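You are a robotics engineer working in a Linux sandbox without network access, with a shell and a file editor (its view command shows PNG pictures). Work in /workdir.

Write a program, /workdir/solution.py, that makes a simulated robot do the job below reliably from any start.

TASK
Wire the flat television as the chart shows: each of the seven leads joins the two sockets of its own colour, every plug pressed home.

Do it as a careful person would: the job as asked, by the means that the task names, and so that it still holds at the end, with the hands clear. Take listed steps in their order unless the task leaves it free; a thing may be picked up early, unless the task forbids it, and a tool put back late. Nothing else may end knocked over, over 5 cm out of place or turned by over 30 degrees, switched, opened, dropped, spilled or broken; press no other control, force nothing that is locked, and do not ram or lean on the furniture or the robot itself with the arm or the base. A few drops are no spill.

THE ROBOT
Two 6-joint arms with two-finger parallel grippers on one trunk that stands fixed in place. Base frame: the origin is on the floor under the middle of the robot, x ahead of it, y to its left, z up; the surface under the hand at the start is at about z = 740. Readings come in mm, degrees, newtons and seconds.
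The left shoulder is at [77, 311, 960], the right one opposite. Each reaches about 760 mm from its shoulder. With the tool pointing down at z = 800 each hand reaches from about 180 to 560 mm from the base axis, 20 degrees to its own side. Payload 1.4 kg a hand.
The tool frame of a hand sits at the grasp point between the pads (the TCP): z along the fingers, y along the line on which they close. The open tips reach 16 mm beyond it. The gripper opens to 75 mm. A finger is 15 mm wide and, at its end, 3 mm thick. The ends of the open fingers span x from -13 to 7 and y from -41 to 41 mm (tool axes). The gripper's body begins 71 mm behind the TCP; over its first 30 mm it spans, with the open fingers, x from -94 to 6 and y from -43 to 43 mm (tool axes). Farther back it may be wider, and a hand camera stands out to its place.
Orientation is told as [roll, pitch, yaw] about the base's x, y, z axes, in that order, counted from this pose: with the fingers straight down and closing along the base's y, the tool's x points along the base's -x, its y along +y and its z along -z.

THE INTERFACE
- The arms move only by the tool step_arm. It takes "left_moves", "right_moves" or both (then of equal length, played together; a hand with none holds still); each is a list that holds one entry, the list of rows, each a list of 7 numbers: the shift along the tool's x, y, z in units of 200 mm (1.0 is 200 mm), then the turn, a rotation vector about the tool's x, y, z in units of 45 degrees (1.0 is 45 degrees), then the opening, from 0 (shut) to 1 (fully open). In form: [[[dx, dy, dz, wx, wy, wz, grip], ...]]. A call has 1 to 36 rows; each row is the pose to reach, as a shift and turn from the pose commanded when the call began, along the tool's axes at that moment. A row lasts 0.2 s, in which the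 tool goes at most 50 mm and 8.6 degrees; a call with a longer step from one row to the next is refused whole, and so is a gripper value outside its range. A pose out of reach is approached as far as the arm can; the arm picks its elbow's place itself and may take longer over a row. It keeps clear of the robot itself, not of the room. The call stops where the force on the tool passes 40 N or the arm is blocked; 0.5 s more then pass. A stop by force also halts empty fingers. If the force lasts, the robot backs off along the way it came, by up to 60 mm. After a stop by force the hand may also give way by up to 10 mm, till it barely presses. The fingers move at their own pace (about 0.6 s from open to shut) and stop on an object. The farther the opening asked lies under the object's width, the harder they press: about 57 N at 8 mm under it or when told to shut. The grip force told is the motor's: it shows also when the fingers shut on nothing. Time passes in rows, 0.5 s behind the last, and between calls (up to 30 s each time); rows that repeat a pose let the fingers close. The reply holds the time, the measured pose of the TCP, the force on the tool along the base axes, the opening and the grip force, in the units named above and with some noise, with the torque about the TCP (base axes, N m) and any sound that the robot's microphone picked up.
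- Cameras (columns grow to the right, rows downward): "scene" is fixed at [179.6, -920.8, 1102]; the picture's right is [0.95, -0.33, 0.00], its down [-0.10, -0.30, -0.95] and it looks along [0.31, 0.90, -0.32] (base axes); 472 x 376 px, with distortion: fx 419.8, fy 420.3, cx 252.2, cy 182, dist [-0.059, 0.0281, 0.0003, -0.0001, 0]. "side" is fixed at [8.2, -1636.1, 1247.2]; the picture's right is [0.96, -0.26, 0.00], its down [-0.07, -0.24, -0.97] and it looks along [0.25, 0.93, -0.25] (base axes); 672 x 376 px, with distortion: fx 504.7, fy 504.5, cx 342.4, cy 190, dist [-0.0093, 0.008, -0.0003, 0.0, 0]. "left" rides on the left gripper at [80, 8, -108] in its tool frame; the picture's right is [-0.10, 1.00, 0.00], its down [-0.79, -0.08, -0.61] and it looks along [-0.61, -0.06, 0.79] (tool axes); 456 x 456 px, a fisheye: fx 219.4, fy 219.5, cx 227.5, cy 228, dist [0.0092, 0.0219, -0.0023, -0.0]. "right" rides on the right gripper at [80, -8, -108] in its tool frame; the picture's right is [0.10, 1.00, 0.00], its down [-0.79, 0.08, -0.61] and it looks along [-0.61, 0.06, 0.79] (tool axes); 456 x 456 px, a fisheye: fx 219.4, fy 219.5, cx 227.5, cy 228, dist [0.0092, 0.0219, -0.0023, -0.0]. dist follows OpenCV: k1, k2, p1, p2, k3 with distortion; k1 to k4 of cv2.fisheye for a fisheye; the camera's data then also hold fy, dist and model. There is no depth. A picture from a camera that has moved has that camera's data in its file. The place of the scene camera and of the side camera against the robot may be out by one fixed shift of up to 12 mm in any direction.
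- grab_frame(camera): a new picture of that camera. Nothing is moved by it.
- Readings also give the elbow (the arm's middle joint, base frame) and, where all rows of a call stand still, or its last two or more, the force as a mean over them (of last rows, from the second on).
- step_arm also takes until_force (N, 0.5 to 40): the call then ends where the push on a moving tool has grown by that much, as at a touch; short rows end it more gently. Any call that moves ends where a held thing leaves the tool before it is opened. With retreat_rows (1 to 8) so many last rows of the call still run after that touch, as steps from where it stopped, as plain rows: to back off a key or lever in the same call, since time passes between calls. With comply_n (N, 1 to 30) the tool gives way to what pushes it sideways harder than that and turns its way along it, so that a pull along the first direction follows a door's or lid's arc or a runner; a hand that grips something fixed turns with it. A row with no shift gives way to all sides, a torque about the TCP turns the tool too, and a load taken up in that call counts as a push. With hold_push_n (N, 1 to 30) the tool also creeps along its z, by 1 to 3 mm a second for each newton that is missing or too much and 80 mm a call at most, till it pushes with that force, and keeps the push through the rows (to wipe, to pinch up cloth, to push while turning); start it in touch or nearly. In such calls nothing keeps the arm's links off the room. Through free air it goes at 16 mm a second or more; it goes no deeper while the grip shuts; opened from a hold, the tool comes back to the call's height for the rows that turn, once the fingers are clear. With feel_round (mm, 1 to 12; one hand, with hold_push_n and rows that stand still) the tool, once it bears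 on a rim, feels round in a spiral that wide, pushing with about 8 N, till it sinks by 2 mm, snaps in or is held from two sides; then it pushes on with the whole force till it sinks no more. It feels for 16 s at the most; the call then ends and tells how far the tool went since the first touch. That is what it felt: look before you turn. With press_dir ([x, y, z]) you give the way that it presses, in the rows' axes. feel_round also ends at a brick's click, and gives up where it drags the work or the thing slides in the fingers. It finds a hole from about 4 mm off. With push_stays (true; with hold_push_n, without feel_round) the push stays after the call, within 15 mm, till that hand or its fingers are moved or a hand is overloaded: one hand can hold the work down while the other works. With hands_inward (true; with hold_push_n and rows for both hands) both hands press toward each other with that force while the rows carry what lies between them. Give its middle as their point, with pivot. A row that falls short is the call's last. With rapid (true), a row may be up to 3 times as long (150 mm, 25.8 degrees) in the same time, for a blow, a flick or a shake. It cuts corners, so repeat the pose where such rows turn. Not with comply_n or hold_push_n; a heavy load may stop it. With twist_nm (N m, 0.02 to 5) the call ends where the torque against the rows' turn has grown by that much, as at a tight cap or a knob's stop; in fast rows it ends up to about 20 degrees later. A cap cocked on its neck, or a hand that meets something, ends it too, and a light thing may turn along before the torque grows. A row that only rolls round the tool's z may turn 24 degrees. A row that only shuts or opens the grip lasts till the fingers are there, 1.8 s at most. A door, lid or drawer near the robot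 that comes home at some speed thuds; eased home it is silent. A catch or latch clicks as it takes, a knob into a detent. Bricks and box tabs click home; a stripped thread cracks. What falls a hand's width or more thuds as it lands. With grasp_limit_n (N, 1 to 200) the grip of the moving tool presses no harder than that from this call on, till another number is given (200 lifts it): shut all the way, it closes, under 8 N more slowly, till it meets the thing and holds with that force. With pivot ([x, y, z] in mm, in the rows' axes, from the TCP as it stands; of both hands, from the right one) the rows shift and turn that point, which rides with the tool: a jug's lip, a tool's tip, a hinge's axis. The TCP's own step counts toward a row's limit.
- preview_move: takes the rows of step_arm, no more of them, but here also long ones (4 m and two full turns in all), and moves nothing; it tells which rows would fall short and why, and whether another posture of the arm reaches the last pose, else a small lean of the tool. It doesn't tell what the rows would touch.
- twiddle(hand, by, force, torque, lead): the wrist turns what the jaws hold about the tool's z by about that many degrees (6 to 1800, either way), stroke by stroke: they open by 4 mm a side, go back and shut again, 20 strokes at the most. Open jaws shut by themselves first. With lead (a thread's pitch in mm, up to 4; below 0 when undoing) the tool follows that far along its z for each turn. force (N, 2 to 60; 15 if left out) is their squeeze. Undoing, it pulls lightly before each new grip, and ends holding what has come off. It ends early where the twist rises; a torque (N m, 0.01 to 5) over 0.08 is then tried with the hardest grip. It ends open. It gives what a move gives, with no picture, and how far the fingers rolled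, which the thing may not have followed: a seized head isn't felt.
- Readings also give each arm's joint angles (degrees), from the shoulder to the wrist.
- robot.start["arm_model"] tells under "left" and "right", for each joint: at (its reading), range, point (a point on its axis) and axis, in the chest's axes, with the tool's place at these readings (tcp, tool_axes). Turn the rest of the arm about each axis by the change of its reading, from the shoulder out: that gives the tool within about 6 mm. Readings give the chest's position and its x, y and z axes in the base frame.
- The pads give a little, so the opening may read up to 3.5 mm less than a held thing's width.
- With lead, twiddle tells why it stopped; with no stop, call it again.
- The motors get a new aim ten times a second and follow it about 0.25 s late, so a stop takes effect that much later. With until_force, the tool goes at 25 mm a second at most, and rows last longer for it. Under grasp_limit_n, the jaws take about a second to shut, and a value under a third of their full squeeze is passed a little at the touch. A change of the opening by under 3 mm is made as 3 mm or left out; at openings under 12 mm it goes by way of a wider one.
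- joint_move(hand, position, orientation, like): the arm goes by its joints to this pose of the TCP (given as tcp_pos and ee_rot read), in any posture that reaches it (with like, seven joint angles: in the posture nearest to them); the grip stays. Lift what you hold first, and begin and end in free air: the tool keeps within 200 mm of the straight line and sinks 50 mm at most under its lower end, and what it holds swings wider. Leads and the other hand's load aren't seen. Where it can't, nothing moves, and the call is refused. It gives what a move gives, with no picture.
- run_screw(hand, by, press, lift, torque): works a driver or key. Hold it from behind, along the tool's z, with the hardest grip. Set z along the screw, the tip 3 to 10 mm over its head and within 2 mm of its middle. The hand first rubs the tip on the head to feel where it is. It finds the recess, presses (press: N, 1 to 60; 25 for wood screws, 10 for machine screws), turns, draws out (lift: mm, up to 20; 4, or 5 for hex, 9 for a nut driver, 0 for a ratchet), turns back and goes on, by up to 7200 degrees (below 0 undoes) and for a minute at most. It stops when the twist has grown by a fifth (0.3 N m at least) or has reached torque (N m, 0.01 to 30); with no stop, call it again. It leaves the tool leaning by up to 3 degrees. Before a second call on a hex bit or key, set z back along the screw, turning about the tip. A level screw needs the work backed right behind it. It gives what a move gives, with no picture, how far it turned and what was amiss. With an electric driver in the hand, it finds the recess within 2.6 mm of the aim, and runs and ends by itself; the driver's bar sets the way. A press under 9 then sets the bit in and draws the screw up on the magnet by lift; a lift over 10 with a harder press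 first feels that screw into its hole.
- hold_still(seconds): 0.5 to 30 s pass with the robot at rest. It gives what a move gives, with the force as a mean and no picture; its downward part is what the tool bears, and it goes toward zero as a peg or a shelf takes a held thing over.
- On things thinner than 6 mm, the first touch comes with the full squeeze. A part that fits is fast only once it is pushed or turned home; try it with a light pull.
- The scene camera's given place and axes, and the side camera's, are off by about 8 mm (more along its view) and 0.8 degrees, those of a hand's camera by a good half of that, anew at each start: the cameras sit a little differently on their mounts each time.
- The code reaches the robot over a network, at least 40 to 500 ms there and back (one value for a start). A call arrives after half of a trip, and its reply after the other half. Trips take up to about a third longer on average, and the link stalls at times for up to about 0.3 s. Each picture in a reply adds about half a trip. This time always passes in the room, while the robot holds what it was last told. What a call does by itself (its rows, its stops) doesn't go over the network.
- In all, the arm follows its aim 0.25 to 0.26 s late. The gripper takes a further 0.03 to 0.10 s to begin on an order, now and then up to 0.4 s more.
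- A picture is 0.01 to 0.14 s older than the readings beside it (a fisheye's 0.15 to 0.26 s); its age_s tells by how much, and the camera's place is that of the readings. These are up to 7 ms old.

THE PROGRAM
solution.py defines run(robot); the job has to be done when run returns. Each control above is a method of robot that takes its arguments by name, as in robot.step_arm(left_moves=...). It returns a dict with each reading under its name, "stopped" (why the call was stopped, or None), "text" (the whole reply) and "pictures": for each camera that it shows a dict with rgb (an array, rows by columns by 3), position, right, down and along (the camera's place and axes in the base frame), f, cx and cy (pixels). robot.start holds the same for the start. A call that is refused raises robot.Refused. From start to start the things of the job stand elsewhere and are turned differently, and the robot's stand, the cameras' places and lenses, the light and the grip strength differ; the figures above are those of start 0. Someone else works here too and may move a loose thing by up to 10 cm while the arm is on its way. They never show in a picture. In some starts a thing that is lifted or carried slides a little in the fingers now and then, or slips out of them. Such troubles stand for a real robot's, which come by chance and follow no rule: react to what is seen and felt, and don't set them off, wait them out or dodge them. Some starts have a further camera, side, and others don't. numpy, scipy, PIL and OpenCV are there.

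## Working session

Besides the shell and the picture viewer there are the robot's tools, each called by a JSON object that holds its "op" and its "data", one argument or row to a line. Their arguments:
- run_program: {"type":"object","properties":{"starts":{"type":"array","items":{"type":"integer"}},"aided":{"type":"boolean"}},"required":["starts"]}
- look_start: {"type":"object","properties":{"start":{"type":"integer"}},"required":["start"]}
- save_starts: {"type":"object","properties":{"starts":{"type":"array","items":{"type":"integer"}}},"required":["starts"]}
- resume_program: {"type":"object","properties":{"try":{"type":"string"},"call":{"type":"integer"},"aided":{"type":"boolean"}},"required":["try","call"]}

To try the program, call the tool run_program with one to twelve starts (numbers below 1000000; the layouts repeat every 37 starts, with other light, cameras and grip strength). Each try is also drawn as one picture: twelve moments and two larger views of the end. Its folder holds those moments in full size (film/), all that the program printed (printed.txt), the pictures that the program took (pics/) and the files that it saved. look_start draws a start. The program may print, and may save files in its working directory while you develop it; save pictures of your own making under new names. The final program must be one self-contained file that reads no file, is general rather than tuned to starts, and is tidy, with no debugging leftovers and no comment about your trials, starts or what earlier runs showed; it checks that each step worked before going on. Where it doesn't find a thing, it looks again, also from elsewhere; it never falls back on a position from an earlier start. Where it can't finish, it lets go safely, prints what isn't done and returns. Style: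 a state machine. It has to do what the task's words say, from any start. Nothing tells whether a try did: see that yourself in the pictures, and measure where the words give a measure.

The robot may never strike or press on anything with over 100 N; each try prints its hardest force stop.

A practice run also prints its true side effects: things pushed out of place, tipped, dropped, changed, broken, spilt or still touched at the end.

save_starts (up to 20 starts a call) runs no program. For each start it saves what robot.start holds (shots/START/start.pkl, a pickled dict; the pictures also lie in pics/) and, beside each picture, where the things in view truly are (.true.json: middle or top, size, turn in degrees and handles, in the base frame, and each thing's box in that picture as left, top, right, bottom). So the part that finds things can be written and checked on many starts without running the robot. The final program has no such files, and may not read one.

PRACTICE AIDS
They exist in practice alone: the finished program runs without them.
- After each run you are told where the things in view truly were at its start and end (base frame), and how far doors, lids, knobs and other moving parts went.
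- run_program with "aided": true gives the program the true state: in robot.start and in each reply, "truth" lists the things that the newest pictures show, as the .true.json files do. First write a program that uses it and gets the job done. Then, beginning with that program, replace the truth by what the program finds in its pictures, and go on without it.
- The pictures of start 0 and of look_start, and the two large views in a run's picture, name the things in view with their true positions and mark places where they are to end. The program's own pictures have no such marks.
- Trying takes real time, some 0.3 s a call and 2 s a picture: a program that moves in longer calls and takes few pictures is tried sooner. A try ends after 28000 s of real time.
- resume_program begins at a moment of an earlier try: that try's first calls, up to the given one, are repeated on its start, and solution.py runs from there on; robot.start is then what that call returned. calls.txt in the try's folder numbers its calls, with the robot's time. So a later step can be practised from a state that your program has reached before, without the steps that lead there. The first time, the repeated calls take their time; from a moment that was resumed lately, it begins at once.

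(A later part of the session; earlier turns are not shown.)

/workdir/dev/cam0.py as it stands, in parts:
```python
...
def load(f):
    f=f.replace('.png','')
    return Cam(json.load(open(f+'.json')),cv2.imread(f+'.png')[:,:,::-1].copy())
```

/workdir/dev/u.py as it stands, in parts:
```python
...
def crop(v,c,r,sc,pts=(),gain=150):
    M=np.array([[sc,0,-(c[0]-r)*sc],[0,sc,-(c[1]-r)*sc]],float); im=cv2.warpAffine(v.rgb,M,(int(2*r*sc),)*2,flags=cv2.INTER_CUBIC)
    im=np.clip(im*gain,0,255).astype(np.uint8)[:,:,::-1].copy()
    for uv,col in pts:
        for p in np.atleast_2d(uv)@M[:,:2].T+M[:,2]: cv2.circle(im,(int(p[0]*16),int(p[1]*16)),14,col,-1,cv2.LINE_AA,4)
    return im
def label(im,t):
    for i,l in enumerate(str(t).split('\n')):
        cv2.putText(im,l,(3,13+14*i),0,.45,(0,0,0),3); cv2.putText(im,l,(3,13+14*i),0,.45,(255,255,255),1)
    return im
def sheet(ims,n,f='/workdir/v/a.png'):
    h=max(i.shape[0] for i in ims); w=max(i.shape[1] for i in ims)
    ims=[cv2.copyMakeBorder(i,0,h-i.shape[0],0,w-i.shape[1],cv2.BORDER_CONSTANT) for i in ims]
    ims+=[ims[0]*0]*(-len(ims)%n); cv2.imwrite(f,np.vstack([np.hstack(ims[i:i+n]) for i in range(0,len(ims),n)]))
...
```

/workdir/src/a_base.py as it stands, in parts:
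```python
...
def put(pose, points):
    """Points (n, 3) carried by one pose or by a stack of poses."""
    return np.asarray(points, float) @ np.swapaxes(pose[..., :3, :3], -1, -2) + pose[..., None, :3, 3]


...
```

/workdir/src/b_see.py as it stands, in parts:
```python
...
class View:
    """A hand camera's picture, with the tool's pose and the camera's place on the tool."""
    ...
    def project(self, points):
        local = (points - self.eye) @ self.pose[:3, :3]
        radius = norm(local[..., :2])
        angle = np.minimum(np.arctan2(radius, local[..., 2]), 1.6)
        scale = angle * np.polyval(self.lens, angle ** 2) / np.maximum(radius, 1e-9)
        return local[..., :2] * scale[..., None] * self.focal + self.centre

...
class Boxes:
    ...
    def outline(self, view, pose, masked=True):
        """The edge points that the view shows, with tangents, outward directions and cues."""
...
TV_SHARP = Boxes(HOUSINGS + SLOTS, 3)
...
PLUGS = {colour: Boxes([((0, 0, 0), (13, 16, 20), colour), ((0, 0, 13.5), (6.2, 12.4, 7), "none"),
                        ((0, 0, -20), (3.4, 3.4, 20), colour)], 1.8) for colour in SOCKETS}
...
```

```bash
cd /workdir; for s in 6 2 17; do echo == $s; cat runs/020_start$s/log.txt | cut -c1-260; done; ls runs/020_start6
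```

```text
== 6
   0.0 #0 SURVEY None
   0.0 #1    TEXT joint_move ['head pan, tilt: [8.2, 64.3]']
   1.7 #2    TEXT joint_move ['head pan, tilt: [8.2, 64.3]']
   3.3 #3    TEXT step_arm ["left joints allow a turn about the tool's z of: [90.0, -150.0]", 'head pan, tilt: [8.2, 64.3]']
   4.3 #3   grip left 75.0 gap 74.9 z [ 305.   431.9 1017.5]
   4.3 #5    TEXT step_arm ["right joints allow a turn about the tool's z of: [150.0, -90.0]", 'head pan, tilt: [8.2, 64.3]']
   6.0 #5   grip right 75.0 gap 74.9 z [ 299.8 -429.2 1012.5]
   6.0 #7    TEXT step_arm ["left joints allow a turn about the tool's z of: [150.0, -90.0]", "right joints allow a turn about the tool's z of: [150.0, -90.0]", 'head pan, tilt: [8.2, 64.3]']
  11.5 #8    tv 0.74 [364.9  28.1 776.   -0.7   1.4  13. ]
  11.5 #9    TEXT step_arm ["left joints allow a turn about the tool's z of: [110.0, -120.0]", "right joints allow a turn about the tool's z of: [150.0, -90.0]", 'head pan, tilt: [8.2, 64.3]']
  16.5 #10    tv 0.83 [370.2  38.  781.5   0.3   1.1  13.5]
  16.5 #11    TEXT step_arm ["left joints allow a turn about the tool's z of: [160.0, -70.0]", "right joints allow a turn about the tool's z of: [150.0, -90.0]", 'head pan, tilt: [8.2, 64.3]']
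  22.0 #12    tv 0.79 [377.   35.7 779.3   0.7   0.   11.5]
  22.0 #13    TEXT step_arm ["left joints allow a turn about the tool's z of: [70.0, -170.0]", "right joints allow a turn about the tool's z of: [150.0, -90.0]", 'head pan, tilt: [8.2, 64.3]']
  28.5 #14    tv 0.84 [374.4  31.  780.7  -0.4   0.2  10.2]
  28.5 #15    TEXT step_arm ["left joints allow a turn about the tool's z of: [70.0, -170.0]", "right joints allow a turn about the tool's z of: [150.0, -90.0]", 'head pan, tilt: [8.2, 64.3]']
  33.6 #16    tv 0.79 [374.7  31.6 779.3  -0.    0.4  10.1]
  33.6 #17    TEXT step_arm ["left joints allow a turn about the tool's z of: [100.0, -150.0]", "right joints allow a turn about the tool's z of: [80.0, -160.0]", 'head pan, tilt: [8.2, 64.3]']
  41.8 #18    tv 0.82 [366.7  29.  778.    0.3   1.2   8.5]
  41.8 #19    TEXT step_arm ["left joints allow a turn about the tool's z of: [100.0, -150.0]", "right joints allow a turn about the tool's z of: [120.0, -120.0]", 'head pan, tilt: [8.2, 64.3]']
  47.0 #20    tv 0.84 [372.2  30.6 779.6   0.   -0.2   9.4]
  47.0 #21    TEXT step_arm ["left joints allow a turn about the tool's z of: [100.0, -150.0]", "right joints allow a turn about the tool's z of: [70.0, -170.0]", 'head pan, tilt: [8.2, 64.3]']
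  52.9 #22    tv 0.76 [372.1  28.6 778.3  -0.3   0.2   9.7]
  52.9 #23    TEXT step_arm ["left joints allow a turn about the tool's z of: [100.0, -150.0]", "right joints allow a turn about the tool's z of: [160.0, -80.0]", 'head pan, tilt: [8.2, 64.3]']
  60.0 #24    tv 0.83 [367.7  32.3 780.6   0.2   0.    9.6]
  60.0 #25    TEXT step_arm ["left joints allow a turn about the tool's z of: [100.0, -150.0]", "right joints allow a turn about the tool's z of: [160.0, -80.0]", 'head pan, tilt: [8.2, 64.3]']
  65.3 #26    tv 0.83 [370.8  29.2 779.8   0.    0.2   9.3]
  65.3 #27    TEXT step_arm ["left joints allow a turn about the tool's z of: [110.0, -130.0]", "right joints allow a turn about the tool's z of: [120.0, -120.0]", 'head pan, tilt: [8.2, 64.3]']
  72.1 #29    lead yellow 0.76 [556.6 375.  744. ] [309.  335.9 744. ]
  72.1 #29    lead green 0.78 [268.3 483.1 744. ] [492.2 405.6 744. ]
  72.1 #29    lead white 0.72 [ 681.1 -242.2  744. ] [614.4 -32.6 744. ]
  72.1 #29    lead blue 0.93 [235.3 301.4 744. ] [471.8 317.1 744. ]
  72.1 #29    lead orange 0.98 [203.6 381.  744. ] [423.9 468.4 744. ]
  72.1 #29    lead brown 0.62 [239.5 396.1 744. ] [441.2 474.6 744. ]
  72.1 #29    lead white 0.77 [ 226.1 -250.5  744. ] [ 462.4 -239.5  744. ]
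  72.1 #29    lead red 0.53 [ 307.  -307.3  744. ] [ 539.5 -401.9  744. ]
  72.1 #30    TEXT step_arm ["left joints allow a turn about the tool's z of: [120.0, -120.0]", "right joints allow a turn about the tool's z of: [120.0, -120.0]", 'head pan, tilt: [8.2, 64.3]']
  83.3 #32    lead yellow 0.57 [560.5 375.2 744. ] [312.3 338.1 744. ]
  83.3 #32    lead green 0.43 [514.1 397.9 744. ] [298.4 492.8 744. ]
  83.3 #32    lead white 0.68 [ 674.2 -250.3  744. ] [ 820.  -438.2  744. ]
  83.3 #32    lead white 0.68 [781.6 419.4 744. ] [636.1 232.1 744. ]
  83.3 #32    lead red 0.56 [ 544.4 -403.4  744. ] [ 315.2 -300.9  744. ]
  83.3 #32    lead brown 0.44 [ 395.5 -268.9  744. ] [ 573.4 -146.3  744. ]
  83.3 #32 [('right', ('green', 0), 90, False), ('right', ('green', 1), 90, False), ('left', ('white', 1), -90, False), ('left', ('white', 0), -90, False)] {'left': array([ 0.7, -0.2,  0. , -1.2,  0.8, -3.3]), 'right': array([ 0.3,  0. , -0.1, -0.6,  0.6, -1.2
  83.3 #32 FETCH green
  83.3 #33    TEXT step_arm ["left joints allow a turn about the tool's z of: [100.0, -140.0]", "right joints allow a turn about the tool's z of: [150.0, -90.0]", 'head pan, tilt: [8.2, 64.3]']
  96.8 #34    lead green 0.88 [508.6 398.8 744. ] [284.8 476.6 744. ]
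  96.8 #35    TEXT step_arm ["left joints allow a turn about the tool's z of: [80.0, -170.0]", 'head pan, tilt: [8.2, 64.3]']
 100.1 #36    TEXT step_arm ["left joints allow a turn about the tool's z of: [70.0, -170.0]", 'head pan, tilt: [8.2, 64.3]']
 103.1 #37    lead green 1.0 [269.3 482.4 744. ] [356.8 457.3 744. ]
 103.1 #38    TEXT step_arm ["left joints allow a turn about the tool's z of: [70.0, -170.0]", 'head pan, tilt: [8.2, 64.3]']
 106.5 #39    TEXT step_arm ["left joints allow a turn about the tool's z of: [80.0, -170.0]", 'head pan, tilt: [8.2, 64.3]']
 108.1 #39   push [-0. -0. -4.] F [-1.4 -0.9  2. ] fk 
 108.1 #40    TEXT step_arm ["left joints allow a turn about the tool's z of: [80.0, -170.0]", 'head pan, tilt: [8.2, 64.3]']
 109.3 #40   grip left 0 gap 1.3 z [317.2 468.1 757.4]
 109.3 #41    TEXT step_arm ["left joints allow a turn about the tool's z of: [80.0, -170.0]", 'head pan, tilt: [8.2, 64.3]']
 111.3 #42    TEXT step_arm ["left joints allow a turn about the tool's z of: [90.0, -150.0]", 'head pan, tilt: [8.2, 64.3]']
 113.8 #43    plug l 0.54 in tool [49.7  3.6 19.2] 89.0 d [ 3.8  2.3  0.7 -1.1  7.2 -1.7] err 
 113.8 #43    plug l 0.60 in tool [49.4  3.9 18.5] 91.1 d [-1.5  4.1  0.4 -8.1  1.4  4.8] err 
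 113.8 #43 TAKE_HANGING green
 113.8 #43    opt 5 0.0 [ 370.   40. 1060.  -75.   55.] 0.2
 113.8 #44    TEXT step_arm ["left joints allow a turn about the tool's z of: [90.0, -150.0]", "right joints allow a turn about the tool's z of: [210.0, -30.0]", 'head pan, tilt: [8.2, 64.3]']
 121.1 #45    TEXT hold_still ['head pan, tilt: [8.2, 64.3]']
 121.1 #46    TEXT step_arm ["right joints allow a turn about the tool's z of: [200.0, -40.0]", 'head pan, tilt: [8.2, 64.3]']
 126.3 #47    plug r 0.54 in tool [11.9  6.  72.2] 52.3 d [ 4.  -0.2  7.2  1.3  1.  16.8] err 
 126.3 #48    TEXT step_arm ["right joints allow a turn about the tool's z of: [170.0, -70.0]", 'head pan, tilt: [8.2, 64.3]']
 130.3 #49    plug r 0.59 in tool [ 0.3  1.  37.9] 51.8 d [0.9 1.2 0.6 1.1 0.9 3.7] err 
 130.3 #50    TEXT step_arm ["right joints allow a turn about the tool's z of: [160.0, -80.0]", 'head pan, tilt: [8.2, 64.3]']
 134.0 #51    plug r 0.55 in tool [ 2.4  0.6 15.5] 51.4 d [0.5 0.4 0.  0.4 0.6 1.2] err 
 134.0 #52    TEXT step_arm ["right joints allow a turn about the tool's z of: [160.0, -80.0]", 'head pan, tilt: [8.2, 64.3]']
 135.6 #52   grip right 0 gap 12.2 z [377.7 -19.6 900.5]
 135.6 #53    plug r 0.61 in tool [ 2.6  0.1 15.1] 51.5 d [ 0.1  0.1  0.8  0.5  0.1 -0.1] err 
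 135.6 #53 SEAT green
 135.6 #53    opt 6 0.0 [288.1  63.8 909.5 -75.   55.    0. ] 0.1
 135.6 #54    TEXT step_arm ["left joints allow a turn about the tool's z of: [90.0, -150.0]", "right joints allow a turn about the tool's z of: [180.0, -60.0]", 'head pan, tilt: [8.2, 64.3]']
 139.3 #55    plug r 0.58 in tool [ 2.6 -0.  15.3] 51.9 d [-0.   0.2  0.1  0.4 -0.  -0. ] err 
 139.3 #55   tip [-1.8  0.1 29.6] rot [-3.2  9.9 -0.4]
 139.3 #56    TEXT step_arm ["right joints allow a turn about the tool's z of: [180.0, -60.0]", 'head pan, tilt: [8.2, 64.3]']
 142.8 #57    plug r 0.57 in tool [ 2.5 -0.1 15.8] 52.8 d [-0.1  0.4  0.3  0.9  0.1 -0.1] err 
 142.8 #57   tip [-0.9  3.1  6.6] rot [-4.7  9.9  0.7]
 142.8 #58    TEXT step_arm ["right joints allow a turn about the tool's z of: [180.0, -60.0]", 'head pan, tilt: [8.2, 64.3]']
 146.4 #59    plug r 0.56 in tool [ 2.4 -0.  15.9] 52.9 d [-0.   0.2  0.   0.2  0.1 -0.1] err 
 146.4 #59   tip [-3.9 -0.3  2.6] rot [-4.9  9.3  0.3]
 146.4 #60    TEXT step_arm ["right joints allow a turn about the tool's z of: [180.0, -60.0]", 'head pan, tilt: [8.2, 64.3]']
 148.5 #60   push [-0.3  1.5 -5. ] F [ 0.4 -0.5  1.7] fk [-3.3  1.8  1.9]
 148.5 #61    TEXT step_arm ["right joints allow a turn about the tool's z of: [180.0, -50.0]", 'head pan, tilt: [8.2, 64.3]']
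 150.5 #61   push [-4.   2.4 -6. ] F [ 2.5 -1.2  2.6] fk [-3.5  3.8  1. ]
 150.5 #62    TEXT step_arm ["right joints allow a turn about the tool's z of: [180.0, -60.0]", 'head pan, tilt: [8.2, 64.3]']
 152.7 #62   push [ -2.6   8.7 -10.9] F [ 3.4 -7.   8. ] fk [-2.   3.5  1.1]
 152.7 #63    TEXT step_arm ["right joints allow a turn about the tool's z of: [180.0, -70.0]", 'head pan, tilt: [8.2, 64.3]']
 154.8 #63   push [ -1.1   6.  -13. ] F [ 0.1 -2.9 10.7] fk [-3.6  2.9 -1.6]
 154.8 #64    TEXT step_arm ["right joints allow a turn about the tool's z of: [180.0, -50.0]", 'head pan, tilt: [8.2, 64.3]']
 156.7 #64   push [ -0.7   3.  -20. ] F [-1.  -2.2 17.3] fk [-6.6  3.8 -4.5]
 156.7 #65    plug r 0.64 in tool [ 2.2 -0.  16. ] 52.5 d [-0.   0.2 -0.1 -0.4 -0.1 -0.1] err 
 156.7 #65   tip [-3.7  0.1 -1. ] rot [-1.4 -0.3 -0.1]
 156.7 #66    TEXT step_arm ["right joints allow a turn about the tool's z of: [180.0, -60.0]", 'head pan, tilt: [8.2, 64.3]']
 159.5 #66   push [-0.  0. -4.] F [ 0.1 -0.2  6.1] fk [-1.4 -2.4  2. ]
 159.5 #67    TEXT step_arm ["right joints allow a turn about the tool's z of: [180.0, -60.0]", 'head pan, tilt: [8.2, 64.3]']
 160.9 #67   push [-0.  0. -1.] F [-0.3 -0.2  1.7] fk [-1.  -2.7  2.9]
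 160.9 #68    plug r 0.62 in tool [ 2.3 -0.  16. ] 51.8 d [-0.  -0.   0.  -0.7 -0.  -0. ] err 
 160.9 #68   tip [-3.6 -0.1 -0.9] rot [-1.2 -1.  -0.1]
 160.9 #68  PRESS ('green', 0) 90 False 
 160.9 #69    TEXT step_arm ["right joints allow a turn about the tool's z of: [180.0, -60.0]", 'head pan, tilt: [8.2, 64.3]']
 165.2 #70    plug r 0.60 in tool [ 2.2  0.  16.2] 51.9 d [ 0.   0.2  0.1  0.1 -0.1 -0.1] err 
 165.2 #70   tip [-2.8  0.4  8.3] rot [-4.9  9.2  0.7]
 165.2 #71    TEXT step_arm ["right joints allow a turn about the tool's z of: [180.0, -60.0]", 'head pan, tilt: [8.2, 64.3]']
 168.8 #72    plug r 0.64 in tool [ 2.1  0.  16.1] 51.2 d [ 0.  -0.  -0.1 -0.7 -0.2 -0. ] err 
 168.8 #72   tip [-2.7 -0.6  2.5] rot [-5.1  8.1  0.4]
 168.8 #73    TEXT step_arm ["right joints allow a turn about the tool's z of: [180.0, -60.0]", 'head pan, tilt: [8.2, 64.3]']
 170.9 #73   push [-0.3  1.5 -5. ] F [1.7 0.2 2.6] fk [-2.9  1.2  1.7]
 170.9 #74    TEXT step_arm ["right joints allow a turn about the tool's z of: [180.0, -50.0]", 'head pan, tilt: [8.2, 64.3]']
 172.9 #74   push [-4.   2.4 -6. ] F [ 3.2 -0.5  2.2] fk [-2.2  3.4  1.2]
 172.9 #75    TEXT step_arm ["right joints allow a turn about the tool's z of: [180.0, -60.0]", 'head pan, tilt: [8.2, 64.3]']
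 175.1 #75   push [ -2.6   8.7 -11. ] F [ 0.2 -1.4  2.1] fk [ 7.7 24.5 -4.8]
 175.1 #76    TEXT step_arm ["right joints allow a turn about the tool's z of: [180.0, -60.0]", 'head pan, tilt: [8.2, 64.3]']
 176.9 #76   push [-0.  0. -4.] F [ 0.1 -0.7  2.4] fk [ 3.3 24.2 -7.2]
 176.9 #77    TEXT step_arm ["right joints allow a turn about the tool's z of: [180.0, -60.0]", 'head pan, tilt: [8.2, 64.3]']
 178.3 #77   push [-0.  0. -1.] F [-1.2 -1.6  0. ] fk [ 2.9 23.4 -7.2]
 178.3 #78    plug r 0.53 in tool [ 2.   0.1 16.2] 51.4 d [ 0.1  0.1 -0.1  0.2  0.  -0. ] err 
 178.3 #78   tip [ 3.2 23.  -6.5] rot [-1.   7.6  3.3]
 178.3 #78  PRESS ('green', 0) 90 True 
 178.3 #79    TEXT step_arm ["right joints allow a turn about the tool's z of: [180.0, -60.0]", 'head pan, tilt: [8.2, 64.3]']
 179.9 #79   grip right 26 gap 26.1 z [264.1 -14.1 802.9]
 179.9 #80    TEXT step_arm ["right joints allow a turn about the tool's z of: [190.0, -60.0]", 'head pan, tilt: [8.2, 64.3]']
 181.7 #80 TAKE_STUB green
 181.7 #80    opt 6 0.01 [347.8 -52.7 892.5 -77.4  76.5  25.1] 0.4
 181.7 #81    TEXT step_arm ["left joints allow a turn about the tool's z of: [80.0, -150.0]", "right joints allow a turn about the tool's z of: [220.0, -30.0]", 'head pan, tilt: [8.2, 64.3]']
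 184.7 #82    plug l 0.56 in tool [48.1 -7.3 11.1] 91.2 d [ -5.4  -2.2  -2.2   3.2 -14.4 -15.1] err 
 184.7 #82    plug l 0.56 in tool [47.3 -8.  14.8] 91.1 d [-1.5 -6.  -3.  14.4  1.9 -6.7] err 
 184.7 #83    TEXT step_arm ['right hand out of reach, approached as far as the arm can: row 4 (row 4: joint 6 at its end (1 is at the shoulder); short by 6.0 mm and 7.0 degrees)', "right joints allow a turn about the tool's z of: [240.0, 0.0]", 'head pan, til
 187.1 #84    plug r 0.60 in tool [-12.3   7.7  87.9] 47.3 d [ 1.   1.6  0.1 -0.4 -2.4 -1.1] err 
 187.1 #85    TEXT step_arm ["right joints allow a turn about the tool's z of: [240.0, 0.0]", 'head pan, tilt: [8.2, 64.3]']
 190.5 #86    plug r 0.60 in tool [-16.7  -1.7  51.2] 47.2 d [-0.3 -0.  -1.6  0.2 -1.3 -1.6] err 
 190.5 #87    TEXT step_arm ["right joints allow a turn about the tool's z of: [230.0, -10.0]", 'head pan, tilt: [8.2, 64.3]']
 193.9 #88    plug r 0.52 in tool [-15.9  -2.4  27. ] 47.7 d [ 0.  -0.5 -0.9  0.1 -0.1  2.7] err 
 193.9 #89    TEXT step_arm ["right joints allow a turn about the tool's z of: [230.0, -10.0]", 'head pan, tilt: [8.2, 64.3]']
 197.3 #90    plug r 0.56 in tool [-14.1  -1.1  28.5] 48.3 d [ 0.3  0.4 -0.   0.3  0.4 -1.2] err 
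 197.3 #91    TEXT step_arm ["right joints allow a turn about the tool's z of: [230.0, -10.0]", 'head pan, tilt: [8.2, 64.3]']
 200.8 #92    plug r 0.53 in tool [-15.4  -2.9  27.9] 48.1 d [-0.4  0.1 -0.2  0.4 -0.8  0.7] err 
 200.8 #93    TEXT step_arm ["right joints allow a turn about the tool's z of: [230.0, -10.0]", 'head pan, tilt: [8.2, 64.3]']
 204.2 #94    plug r 0.63 in tool [-14.2  -1.8  28.3] 48.5 d [ 0.4  0.2  0.2  0.6  0.  -0.7] err 
 204.2 #95    TEXT step_arm ["right joints allow a turn about the tool's z of: [230.0, -10.0]", 'head pan, tilt: [8.2, 64.3]']
 207.6 #96    plug r 0.60 in tool [-14.   -1.7  28.2] 48.2 d [ 0.2 -0.1 -0.5  0.1  0.1 -1.4] err 
 207.6 #97    TEXT step_arm ["right joints allow a turn about the tool's z of: [230.0, -10.0]", 'head pan, tilt: [8.2, 64.3]']
 209.2 #97   grip right 0 gap 0.0 z [368.3 -70.  842.5]
 209.2 #98    TEXT step_arm ["right joints allow a turn about the tool's z of: [230.0, -10.0]", 'head pan, tilt: [8.2, 64.3]']
 210.4 #98   grip right 32 gap 32.0 z [368.2 -69.9 842.5]
 210.4 #99    TEXT step_arm ["right joints allow a turn about the tool's z of: [250.0, 0.0]", 'head pan, tilt: [8.2, 64.3]']
 212.3 #99 SETBACK the grip did not close well
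 212.3 #99 RECOVER green
== 2
   0.0 #0 SURVEY None
   3.4 #3    TEXT step_arm ["left joints allow a turn about the tool's z of: [90.0, -150.0]"]
   4.4 #3   grip left 75.0 gap 75.0 z [ 298.3  429.9 1016.6]
   4.4 #5    TEXT step_arm ["right joints allow a turn about the tool's z of: [150.0, -90.0]"]
   6.2 #5   grip right 75.0 gap 75.0 z [ 304.7 -432.3 1017.9]
   6.2 #7    TEXT step_arm ["left joints allow a turn about the tool's z of: [150.0, -90.0]", "right joints allow a turn about the tool's z of: [150.0, -90.0]"]
  12.4 #8    tv 0.82 [412.4  15.  777.6   0.6   0.2  -3.3]
  12.4 #9    TEXT step_arm ["left joints allow a turn about the tool's z of: [110.0, -130.0]", "right joints allow a turn about the tool's z of: [150.0, -90.0]"]
  17.6 #10    tv 0.86 [418.7  10.3 780.5  -0.2  -0.4  -2.8]
  17.6 #11    TEXT step_arm ["left joints allow a turn about the tool's z of: [160.0, -80.0]", "right joints allow a turn about the tool's z of: [150.0, -90.0]"]
  23.7 #12    tv 0.87 [412.9  15.  779.8  -0.2  -0.   -0.7]
  23.7 #13    TEXT step_arm ["left joints allow a turn about the tool's z of: [60.0, -170.0]", "right joints allow a turn about the tool's z of: [150.0, -90.0]"]
  31.0 #14    tv 0.88 [414.6   9.9 781.2  -0.5  -0.1   0.5]
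  31.0 #15    TEXT step_arm ["left joints allow a turn about the tool's z of: [60.0, -170.0]", "right joints allow a turn about the tool's z of: [150.0, -90.0]"]
  36.2 #16    tv 0.89 [415.2  13.  779.5   0.    0.1   0.8]
  36.2 #17    TEXT step_arm ["left joints allow a turn about the tool's z of: [90.0, -150.0]", "right joints allow a turn about the tool's z of: [80.0, -160.0]"]
  44.2 #18    tv 0.88 [414.3  25.1 781.8   1.8  -0.1  -0. ]
  44.2 #19    TEXT step_arm ["left joints allow a turn about the tool's z of: [90.0, -150.0]", "right joints allow a turn about the tool's z of: [120.0, -120.0]"]
  49.7 #20    tv 0.9 [413.3  11.5 778.9   0.3   0.1   0.1]
  49.7 #21    TEXT step_arm ["left joints allow a turn about the tool's z of: [90.0, -150.0]", "right joints allow a turn about the tool's z of: [70.0, -170.0]"]
  56.1 #22    tv 0.86 [412.6   8.  778.1  -0.2  -0.1   0.4]
  56.1 #23    TEXT step_arm ["left joints allow a turn about the tool's z of: [90.0, -150.0]", "right joints allow a turn about the tool's z of: [170.0, -70.0]"]
  63.5 #24    tv 0.87 [409.6  13.4 781.7   0.3   0.1   0.2]
  63.5 #25    TEXT step_arm ["left joints allow a turn about the tool's z of: [90.0, -150.0]", "right joints allow a turn about the tool's z of: [170.0, -70.0]"]
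  68.8 #26    tv 0.87 [411.8   9.8 780.    0.    0.3  -0. ]
  68.8 #27    TEXT step_arm ["left joints allow a turn about the tool's z of: [110.0, -130.0]", "right joints allow a turn about the tool's z of: [130.0, -120.0]"]
  76.2 #29    lead yellow 0.99 [197.5 377.3 744. ] [447.6 357.8 744. ]
  76.2 #29    lead green 0.88 [315.9 492.1 744. ] [527.3 385.4 744. ]
  76.2 #29    lead blue 0.97 [271.3 284.1 744. ] [508.3 279.5 744. ]
  76.2 #29    lead orange 0.94 [303.8 447.8 744. ] [530.  519.2 744. ]
  76.2 #29    lead brown 0.58 [349.5 463.7 744. ] [557.6 521.1 744. ]
  76.2 #29    lead white 0.94 [ 239.9 -211.   744. ] [ 472.5 -255.6  744. ]
  76.2 #29    lead red 0.96 [ 296.5 -334.2  744. ] [ 538.5 -400.   744. ]
  76.2 #29    lead brown 0.88 [ 191.  -199.6  744. ] [ 379.1 -306.1  744. ]
  76.2 #30    TEXT step_arm ["left joints allow a turn about the tool's z of: [110.0, -130.0]", "right joints allow a turn about the tool's z of: [120.0, -120.0]"]
  89.5 #32    lead green 0.59 [547.1 375.5 744. ] [342.1 491.9 744. ]
  89.5 #32    lead white 0.82 [ 795.6 -293.   744. ] [ 963.5 -460.4  744. ]
  89.5 #32    lead blue 0.48 [514.4 275.2 744. ] [277.1 283.7 744. ]
  89.5 #32    lead orange 0.51 [543.3 516.2 744. ] [315.4 451.3 744. ]
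  89.5 #32    lead brown 0.46 [386. 472. 744.] [577.4 561.4 744. ]
  89.5 #32    lead red 0.49 [ 545.8 -400.2  744. ] [ 304.3 -330.9  744. ]
  89.5 #32 [('right', ('green', 0), 90, False), ('right', ('green', 1), 90, False), ('left', ('white', 1), -90, False), ('left', ('white', 0), -90, False)] {'left': array([ 0.5, -0.1,  0. ,  0.1,  0.7,  3.6]), 'right': array([-0.2,  0.1,  0.1,  1.1,  1.1, -0.8
  89.5 #32 FETCH green
  89.5 #33    TEXT step_arm ["left joints allow a turn about the tool's z of: [90.0, -140.0]", "right joints allow a turn about the tool's z of: [150.0, -90.0]"]
 104.7 #34    lead green 0.96 [545.1 372.4 744. ] [334.3 480.6 744. ]
 104.7 #35    TEXT step_arm ["left joints allow a turn about the tool's z of: [80.0, -150.0]"]
 108.2 #36    TEXT step_arm ["left joints allow a turn about the tool's z of: [80.0, -160.0]"]
 111.2 #37    lead green 1.0 [530.9 381.6 744. ] [447.7 418.6 744. ]
 111.2 #38    TEXT step_arm ["left joints allow a turn about the tool's z of: [80.0, -160.0]"]
 114.8 #39    TEXT step_arm ["left joints allow a turn about the tool's z of: [80.0, -160.0]"]
 116.4 #39   push [-0. -0. -4.] F [3.6 0.4 4.4] fk 
 116.4 #40    TEXT step_arm ["left joints allow a turn about the tool's z of: [80.0, -160.0]"]
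 117.6 #40   grip left 0 gap 1.2 z [494.4 398.4 756.6]
 117.6 #41    TEXT step_arm ["left joints allow a turn about the tool's z of: [80.0, -160.0]"]
 119.8 #42    TEXT step_arm ["left joints allow a turn about the tool's z of: [60.0, -180.0]"]
 122.9 #43    plug l 0.64 in tool [-43.4   1.   15.6] -89.4 d [ 1.1  1.3  1.4  0.6  0.9 -0.5] err 
 122.9 #43    plug l 0.00 in tool [-44.8   1.4  15.3] -85.7 d [-1.7  1.5  2.8  2.8  4.2  3.5] err 
 122.9 #43 HAND_OVER green
 122.9 #43    opt 5 0.01 [ 370.4   43.4 1083.2  -84.2   71. ] 0.2
 122.9 #44    TEXT step_arm ["left joints allow a turn about the tool's z of: [80.0, -160.0]", "right joints allow a turn about the tool's z of: [120.0, -110.0]"]
 130.1 #46    TEXT step_arm ["right joints allow a turn about the tool's z of: [110.0, -110.0]"]
 135.2 #47    plug r 0.57 in tool [ 57.9 -11.6  54.5] 89.1 d [-11.6  -6.6  11.2  -0.9  -0.3 -11.8] err 
 135.2 #48    TEXT step_arm ['right hand out of reach, approached as far as the arm can: row 2 (row 2: joint 5 at its end (1 is at the shoulder); short by 7.0 mm and 4.0 degrees)', "right joints allow a turn about the tool's z of: [130.0, -110.0]"]
 137.5 #49    plug r 0.57 in tool [60.7 -0.6 48.2] 89.5 d [ 0.3 -2.8 -0.8 -0.2  3.5  6.6] err 
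 137.5 #50    TEXT step_arm ["right joints allow a turn about the tool's z of: [110.0, -100.0]"]
 141.1 #51    plug r 0.54 in tool [60.1 -6.2 26.2] 90.0 d [-0.1 -0.1  2.   0.2 -4.  -2.5] err 
 141.1 #52    TEXT step_arm ["right joints allow a turn about the tool's z of: [110.0, -100.0]"]
 144.7 #53    plug r 0.48 in tool [58.7 -2.8 25.2] 89.8 d [ 2.5 -0.6  2.1 -0.1  0.5  1.8] err 
 144.7 #54    TEXT step_arm ["right joints allow a turn about the tool's z of: [110.0, -90.0]"]
 148.3 #55    plug r 0.48 in tool [57.3 -5.7 26.3] 90.1 d [-0.9  0.2  0.2  0.1 -1.9  1.7] err 
 148.3 #56    TEXT step_arm ["right joints allow a turn about the tool's z of: [110.0, -90.0]"]
 151.8 #57    plug r 0.42 in tool [58.8 -4.8 24.6] 90.4 d [-0.4 -0.8 -0.2  0.3 -3.5 -2.5] err 
 151.8 #58    TEXT step_arm ["right joints allow a turn about the tool's z of: [110.0, -90.0]"]
 155.4 #59    plug r 0.49 in tool [59.1 -2.3 26.3] 90.1 d [2.  0.  0.4 0.1 0.4 2.5] err 
 155.4 #60    TEXT step_arm ["right joints allow a turn about the tool's z of: [110.0, -90.0]"]
 157.2 #60   grip right 0 gap 0.0 z [381.8   2.2 928.5]
 157.2 #61    TEXT step_arm ["right joints allow a turn about the tool's z of: [110.0, -90.0]"]
 158.4 #61   grip right 32 gap 32.1 z [382.1   2.3 928.6]
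 158.4 #62    TEXT step_arm ["right joints allow a turn about the tool's z of: [120.0, -90.0]"]
 160.6 #62 SETBACK the grip did not close well
 160.6 #62 RECOVER green
== 17
   0.0 #0 SURVEY None
   2.9 #3    TEXT step_arm ["left joints allow a turn about the tool's z of: [90.0, -150.0]"]
   3.9 #3   grip left 75.0 gap 74.9 z [ 298.4  431.4 1021.2]
   3.9 #5    TEXT step_arm ["right joints allow a turn about the tool's z of: [150.0, -90.0]"]
   5.5 #5   grip right 75.0 gap 74.9 z [ 299.5 -430.7 1013.7]
   5.5 #7    TEXT step_arm ["left joints allow a turn about the tool's z of: [150.0, -90.0]", "right joints allow a turn about the tool's z of: [150.0, -90.0]"]
  11.7 #8    tv 0.8 [451.9 -17.8 786.2  -3.9  -1.4  -2.9]
  11.7 #9    TEXT step_arm ["left joints allow a turn about the tool's z of: [110.0, -130.0]", "right joints allow a turn about the tool's z of: [150.0, -90.0]"]
  16.8 #10    tv 0.89 [442.9  12.9 781.   -0.3  -0.1  -2.8]
  16.8 #11    TEXT step_arm ["left joints allow a turn about the tool's z of: [160.0, -70.0]", "right joints allow a turn about the tool's z of: [150.0, -90.0]"]
  22.1 #12    tv 0.86 [442.5  17.1 779.4   0.2  -0.   -1.4]
  22.1 #13    TEXT step_arm ["left joints allow a turn about the tool's z of: [60.0, -170.0]", "right joints allow a turn about the tool's z of: [150.0, -90.0]"]
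  29.3 #14    tv 0.88 [439.8  11.  782.3  -0.5  -0.   -1.6]
  29.3 #15    TEXT step_arm ["left joints allow a turn about the tool's z of: [60.0, -170.0]", "right joints allow a turn about the tool's z of: [150.0, -90.0]"]
  34.7 #16    tv 0.88 [441.9  14.9 780.7  -0.   -0.   -1.4]
  34.7 #17    TEXT step_arm ["left joints allow a turn about the tool's z of: [90.0, -150.0]", "right joints allow a turn about the tool's z of: [80.0, -160.0]"]
  43.1 #18    tv 0.83 [466.1  22.6 791.6  -0.2  -4.6  -0.8]
  43.1 #19    TEXT step_arm ["left joints allow a turn about the tool's z of: [90.0, -150.0]", "right joints allow a turn about the tool's z of: [120.0, -110.0]"]
  49.0 #20    tv 0.86 [443.1  13.5 779.4   0.3  -0.4  -1.9]
  49.0 #21    TEXT step_arm ["left joints allow a turn about the tool's z of: [90.0, -150.0]", "right joints allow a turn about the tool's z of: [70.0, -170.0]"]
  55.3 #22    tv 0.87 [438.1   9.8 778.4  -0.    0.5  -1.9]
  55.3 #23    TEXT step_arm ["left joints allow a turn about the tool's z of: [90.0, -150.0]", "right joints allow a turn about the tool's z of: [170.0, -70.0]"]
  62.3 #24    tv 0.83 [436.9  17.1 780.5   0.3  -0.4  -2.1]
  62.3 #25    TEXT step_arm ["left joints allow a turn about the tool's z of: [90.0, -150.0]", "right joints allow a turn about the tool's z of: [170.0, -70.0]"]
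  67.5 #26    tv 0.88 [438.5  12.3 780.7  -0.   -0.3  -2.5]
  67.5 #27    TEXT step_arm ["left joints allow a turn about the tool's z of: [110.0, -130.0]", "right joints allow a turn about the tool's z of: [130.0, -110.0]"]
  74.4 #29    lead yellow 0.87 [410.2 299.8 744. ] [641.  203.7 744. ]
  74.4 #29    lead green 0.86 [548.6 358.2 744. ] [313.4 387.8 744. ]
  74.4 #29    lead white 0.86 [ 778.3 -398.6  744. ] [ 633.1 -215.4  744. ]
  74.4 #29    lead blue 0.79 [389.3 250.4 744. ] [626.2 245.4 744. ]
  74.4 #29    lead orange 0.98 [531.8 320.5 744. ] [296. 349. 744.]
  74.4 #29    lead brown 0.63 [328.2 346.6 744. ] [542.6 325.4 744. ]
  74.4 #29    lead white 0.88 [ 613.5 -347.4  744. ] [ 389.6 -269.6  744. ]
  74.4 #29    lead red 0.8 [ 383.5 -350.5  744. ] [ 626.8 -408.9  744. ]
  74.4 #29    lead brown 0.48 [ 497.1 -368.2  744. ] [ 293.4 -316.1  744. ]
  74.4 #30    TEXT step_arm ["left joints allow a turn about the tool's z of: [110.0, -130.0]", "right joints allow a turn about the tool's z of: [120.0, -120.0]"]
  88.4 #32    lead yellow 0.96 [412.5 299.1 744. ] [641.1 198.3 744. ]
  88.4 #32    lead green 0.58 [567.  357.3 744. ] [332.5 394.2 744. ]
  88.4 #32    lead white 0.93 [ 795.5 -468.2  744. ] [ 933.4 -661.9  744. ]
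  88.4 #32    lead blue 0.87 [391.5 248.6 744. ] [628.3 243.6 744. ]
  88.4 #32    lead orange 0.49 [531.3 319.7 744. ] [296.5 356.7 744. ]
  88.4 #32    lead brown 0.44 [378.1 341.9 744. ] [586.9 292.3 744. ]
  88.4 #32    lead white 0.92 [ 386.4 -268.7  744. ] [ 610.3 -346.5  744. ]
  88.4 #32    lead red 0.94 [ 386.4 -351.7  744. ] [ 630.1 -410.1  744. ]
  88.4 #32 [('right', ('green', 0), 90, False), ('right', ('green', 1), 90, False), ('left', ('orange', 1), 0, False), ('left', ('orange', 0), -90, False)] {'left': array([ 0.5, -0. ,  0.4,  3.2,  2.7,  0.3]), 'right': array([-1.3,  0.3,  0.5,  2.9, -3.1,  1.1
  88.4 #32 FETCH green
  88.4 #33    TEXT step_arm ["left joints allow a turn about the tool's z of: [110.0, -130.0]", "right joints allow a turn about the tool's z of: [150.0, -90.0]"]
 103.2 #34    lead green 0.96 [308.7 391.  744. ] [543.7 360.5 744. ]
 103.2 #35    TEXT step_arm ["left joints allow a turn about the tool's z of: [100.0, -140.0]"]
 106.8 #36    TEXT step_arm ["left joints allow a turn about the tool's z of: [100.0, -140.0]"]
 109.7 #37    lead green 1.0 [311.2 390.4 744. ] [402.  384.1 744. ]
 109.7 #38    TEXT step_arm ["left joints allow a turn about the tool's z of: [100.0, -140.0]"]
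 113.3 #39    TEXT step_arm ["left joints allow a turn about the tool's z of: [100.0, -140.0]"]
 115.0 #39   push [-0. -0. -4.] F [-2.2 -1.1  3. ] fk 
 115.0 #40    TEXT step_arm ["left joints allow a turn about the tool's z of: [100.0, -140.0]"]
 116.2 #40   grip left 0 gap 1.3 z [373.9 386.4 756.7]
 116.2 #41    TEXT step_arm ["left joints allow a turn about the tool's z of: [100.0, -140.0]"]
 118.2 #42    TEXT step_arm ["left joints allow a turn about the tool's z of: [100.0, -130.0]"]
 120.7 #43    plug l 0.37 in tool [60.5  0.9 16.2] 91.1 d [ 1.  -0.6 -2.5  1.2  3.4  1.5] err 
 120.7 #43    plug l 0.31 in tool [61.4  2.9 13.3] 90.2 d [ 3.5  3.  -1.6 -8.6  0.8  8.2] err 
 120.7 #43 TAKE_HANGING green
 120.7 #43    opt 5 0.0 [ 370.   40. 1060.  -75.   55.] 0.2
 120.7 #44    TEXT step_arm ["left joints allow a turn about the tool's z of: [80.0, -150.0]", "right joints allow a turn about the tool's z of: [210.0, -30.0]"]
 127.1 #46    TEXT step_arm ["right joints allow a turn about the tool's z of: [210.0, -30.0]"]
 132.4 #47    plug r 0.50 in tool [24.2 -3.1 65.7] 51.3 d [ -3.9 -13.2  13.7   0.1   0.6   7. ] err 
 132.4 #48    TEXT step_arm ["right joints allow a turn about the tool's z of: [190.0, -50.0]"]
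 135.9 #49    plug r 0.57 in tool [ 5.   1.  35.7] 50.8 d [ 0.3 -2.3 -0.6 -0.2 -0.4  7.9] err 
 135.9 #50    TEXT step_arm ["right joints allow a turn about the tool's z of: [180.0, -60.0]"]
 139.7 #51    plug r 0.60 in tool [ 4.4  2.4 15. ] 51.0 d [ 2.5 -1.1  1.2 -0.2 -0.3  2.5] err 
 139.7 #52    TEXT step_arm ["right joints allow a turn about the tool's z of: [180.0, -60.0]"]
 143.3 #53    plug r 0.67 in tool [ 2.7  1.6 14.4] 50.8 d [ 1.3 -1.4  0.1  0.2 -0.8 -8.1] err 
 143.3 #54    TEXT step_arm ["right joints allow a turn about the tool's z of: [180.0, -60.0]"]
 144.9 #54   grip right 0 gap 0.0 z [387.9 -35.9 904.2]
 144.9 #55    TEXT step_arm ["right joints allow a turn about the tool's z of: [180.0, -60.0]"]
 146.1 #55   grip right 32 gap 32.0 z [387.8 -35.8 904.1]
 146.1 #56    TEXT step_arm ["right joints allow a turn about the tool's z of: [180.0, -50.0]"]
 147.8 #56 SETBACK the grip did not close well
 147.8 #56 RECOVER green
L.pkl
calls.txt
film
film.png
log.txt
pics
printed.txt
solution.py
```

```bash
cd /workdir; cat > dev/lv.py <<'E'
from u import *
def looks(run): return pickle.load(open(glob.glob(f'/workdir/runs/{run}')[0]+'/L.pkl','rb'))
def mkview(r):
    p=dict(r['pic']); p['rgb']=cv2.imdecode(p['rgb'],1); return View(p,r['tool'],r['mount'],r['gap'],r['bal'])
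def show(r,rad=45,sc=4,gain=150,draw=True):
    v=mkview(r); pts=[]; c=None; t=f"#{r['n']} {r['h'][0]} {r['state']}"
    for f in r['fits']:
        if f[0]=='plug':
            _,col,prior,spread,pose,fo=f; P=PLUGS[col].outline(v,pose)[0]; pts.append((v.project(put(pose,P)),(0,0,255) if not pts else (255,0,255))); c=v.project(put(pose,[(0,0,3)]))[0]; t+=f' {fo:.2f}'
        if f[0]=='tv':
            P=TV_SHARP.outline(v,f[1])[0]; pts.append((v.project(put(f[1],P)),(255,255,0)))
        if f[0]=='lead' and f[2] is not None and f[3]>.4: pts.append((v.project(f[2]),(0,0,255)))
    if c is None or rad>200: c=(228,228); sc=rad*sc/228; rad=228
    return label(crop(v,c,rad,sc,pts if draw else [],gain),t)
if __name__=='__main__':
    ims=[]; rad=float(os.environ.get('R',45)); sc=float(os.environ.get('S',340))/2/rad
    for a in sys.argv[1:]:
        run,ns=a.split(':'); L=looks(run.replace('_','_start'))
        for n in ns.split(','):
            lo,hi=(n.split('-')*2)[:2]
            ims+=[show(r,rad,sc,draw=not os.environ.get('RAW')) for r in L if int(lo)<=r['n']<=int(hi)]
    sheet(ims,int(os.environ.get('N',4)))
E
python dev/lv.py 020_17:43-53 020_6:43-55,82; cat runs/020_start6/calls.txt | head -12
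```

```text
1 0.2 s preview_move
2 1.7 s joint_move
3 3.3 s joint_move
4 4.3 s step_arm
5 4.6 s grab_frame
6 6.0 s step_arm
7 6.3 s grab_frame
8 11.5 s step_arm
9 11.9 s grab_frame
10 16.5 s step_arm
11 16.8 s grab_frame
12 22.0 s step_arm
```

View /workdir/v/a.png

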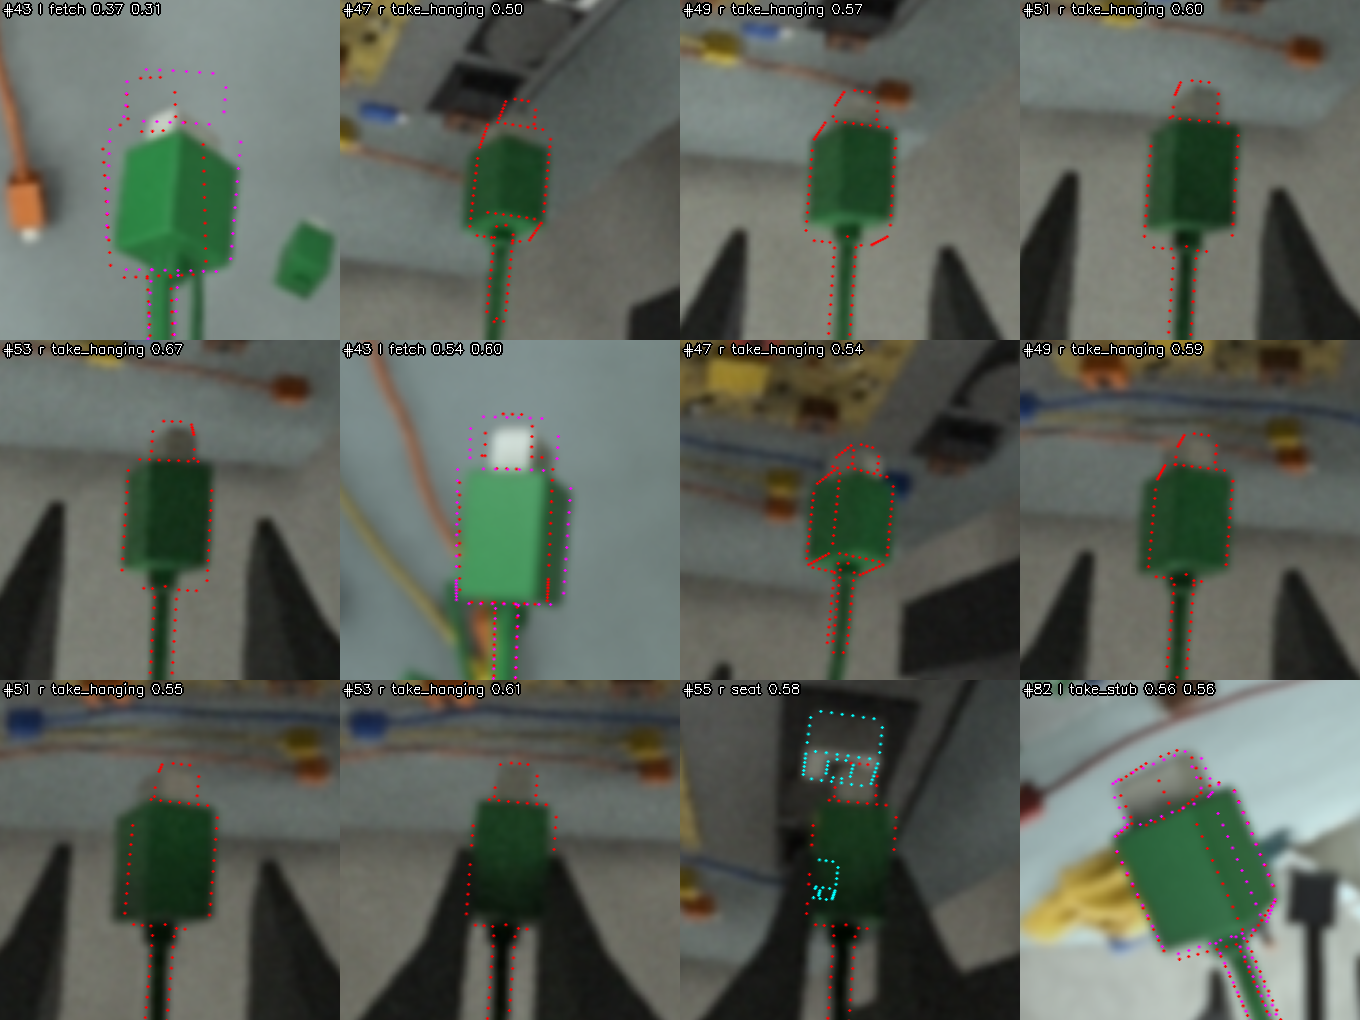

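```bash
cd /workdir; RAW=1 R=36 S=450 N=3 python dev/lv.py 020_17:43 020_6:43,82,84,88 020_2:43,47,53,59; python - <<'E'
import sys; sys.path.insert(0,'dev')
from lv import *
L=looks('020_start6')
for t in L[-1]['truth']: print(t)
E
```

```text
{'name': 'brown lead', 'centre': [479.0, -205.0, 745.0], 'corners': [[558.0, -153.0, 748.0], [401.0, -260.0, 749.0], [401.0, -260.0, 749.0], [558.0, -153.0, 748.0]], 'top_z': 749.0}
{'name': 'brown plug', 'centre': [389.0, -269.0, 748.0], 'size': [13.0, 16.0, 27.0], 'yaw': -52.0, 'tilt': 87, 'foot_top_z': [740.0, 757.0]}
{'name': 'brown plug', 'centre': [572.0, -145.0, 748.0], 'size': [13.0, 16.0, 27.0], 'yaw': -60.0, 'tilt': 90, 'foot_top_z': [740.0, 756.0]}
{'name': 'orange lead', 'centre': [402.0, 392.0, 744.0], 'corners': [[297.0, 393.0, 748.0], [297.0, 393.0, 748.0], [508.0, 390.0, 748.0], [508.0, 390.0, 748.0]], 'top_z': 748.0}
{'name': 'orange plug', 'centre': [281.0, 393.0, 748.0], 'size': [13.0, 16.0, 27.0], 'yaw': -90.0, 'tilt': 90, 'foot_top_z': [740.0, 756.0]}
{'name': 'orange plug', 'centre': [523.0, 389.0, 748.0], 'size': [13.0, 16.0, 27.0], 'yaw': -93.0, 'tilt': 90, 'foot_top_z': [740.0, 756.0]}
{'name': 'red lead', 'centre': [418.0, -351.0, 744.0], 'corners': [[314.0, -308.0, 748.0], [314.0, -308.0, 748.0], [522.0, -393.0, 748.0], [522.0, -393.0, 748.0]], 'top_z': 748.0}
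{'name': 'red plug', 'centre': [300.0, -302.0, 748.0], 'size': [13.0, 16.0, 27.0], 'yaw': -112.0, 'tilt': 90, 'foot_top_z': [740.0, 756.0]}
{'name': 'red plug', 'centre': [536.0, -399.0, 748.0], 'size': [13.0, 16.0, 27.0], 'yaw': -112.0, 'tilt': 90, 'foot_top_z': [740.0, 756.0]}
{'name': 'blue lead', 'centre': [352.0, 309.0, 744.0], 'corners': [[458.0, 317.0, 748.0], [246.0, 301.0, 748.0], [246.0, 301.0, 748.0], [458.0, 317.0, 748.0]], 'top_z': 748.0}
{'name': 'blue plug', 'centre': [231.0, 300.0, 748.0], 'size': [13.0, 16.0, 27.0], 'yaw': -86.0, 'tilt': 90, 'foot_top_z': [740.0, 756.0]}
{'name': 'blue plug', 'centre': [474.0, 318.0, 748.0], 'size': [13.0, 16.0, 27.0], 'yaw': -86.0, 'tilt': 90, 'foot_top_z': [740.0, 756.0]}
{'name': 'yellow lead', 'centre': [424.0, 355.0, 744.0], 'corners': [[535.0, 373.0, 748.0], [313.0, 337.0, 748.0], [313.0, 337.0, 748.0], [535.0, 373.0, 748.0]], 'top_z': 748.0}
{'name': 'yellow plug', 'centre': [298.0, 335.0, 748.0], 'size': [13.0, 16.0, 27.0], 'yaw': -81.0, 'tilt': 90, 'foot_top_z': [740.0, 756.0]}
{'name': 'yellow plug', 'centre': [551.0, 376.0, 748.0], 'size': [13.0, 16.0, 27.0], 'yaw': -81.0, 'tilt': 90, 'foot_top_z': [740.0, 756.0]}
{'name': 'white lead', 'centre': [345.0, -244.0, 743.0], 'corners': [[453.0, -241.0, 748.0], [238.0, -248.0, 748.0], [238.0, -248.0, 748.0], [453.0, -241.0, 748.0]], 'top_z': 748.0}
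```

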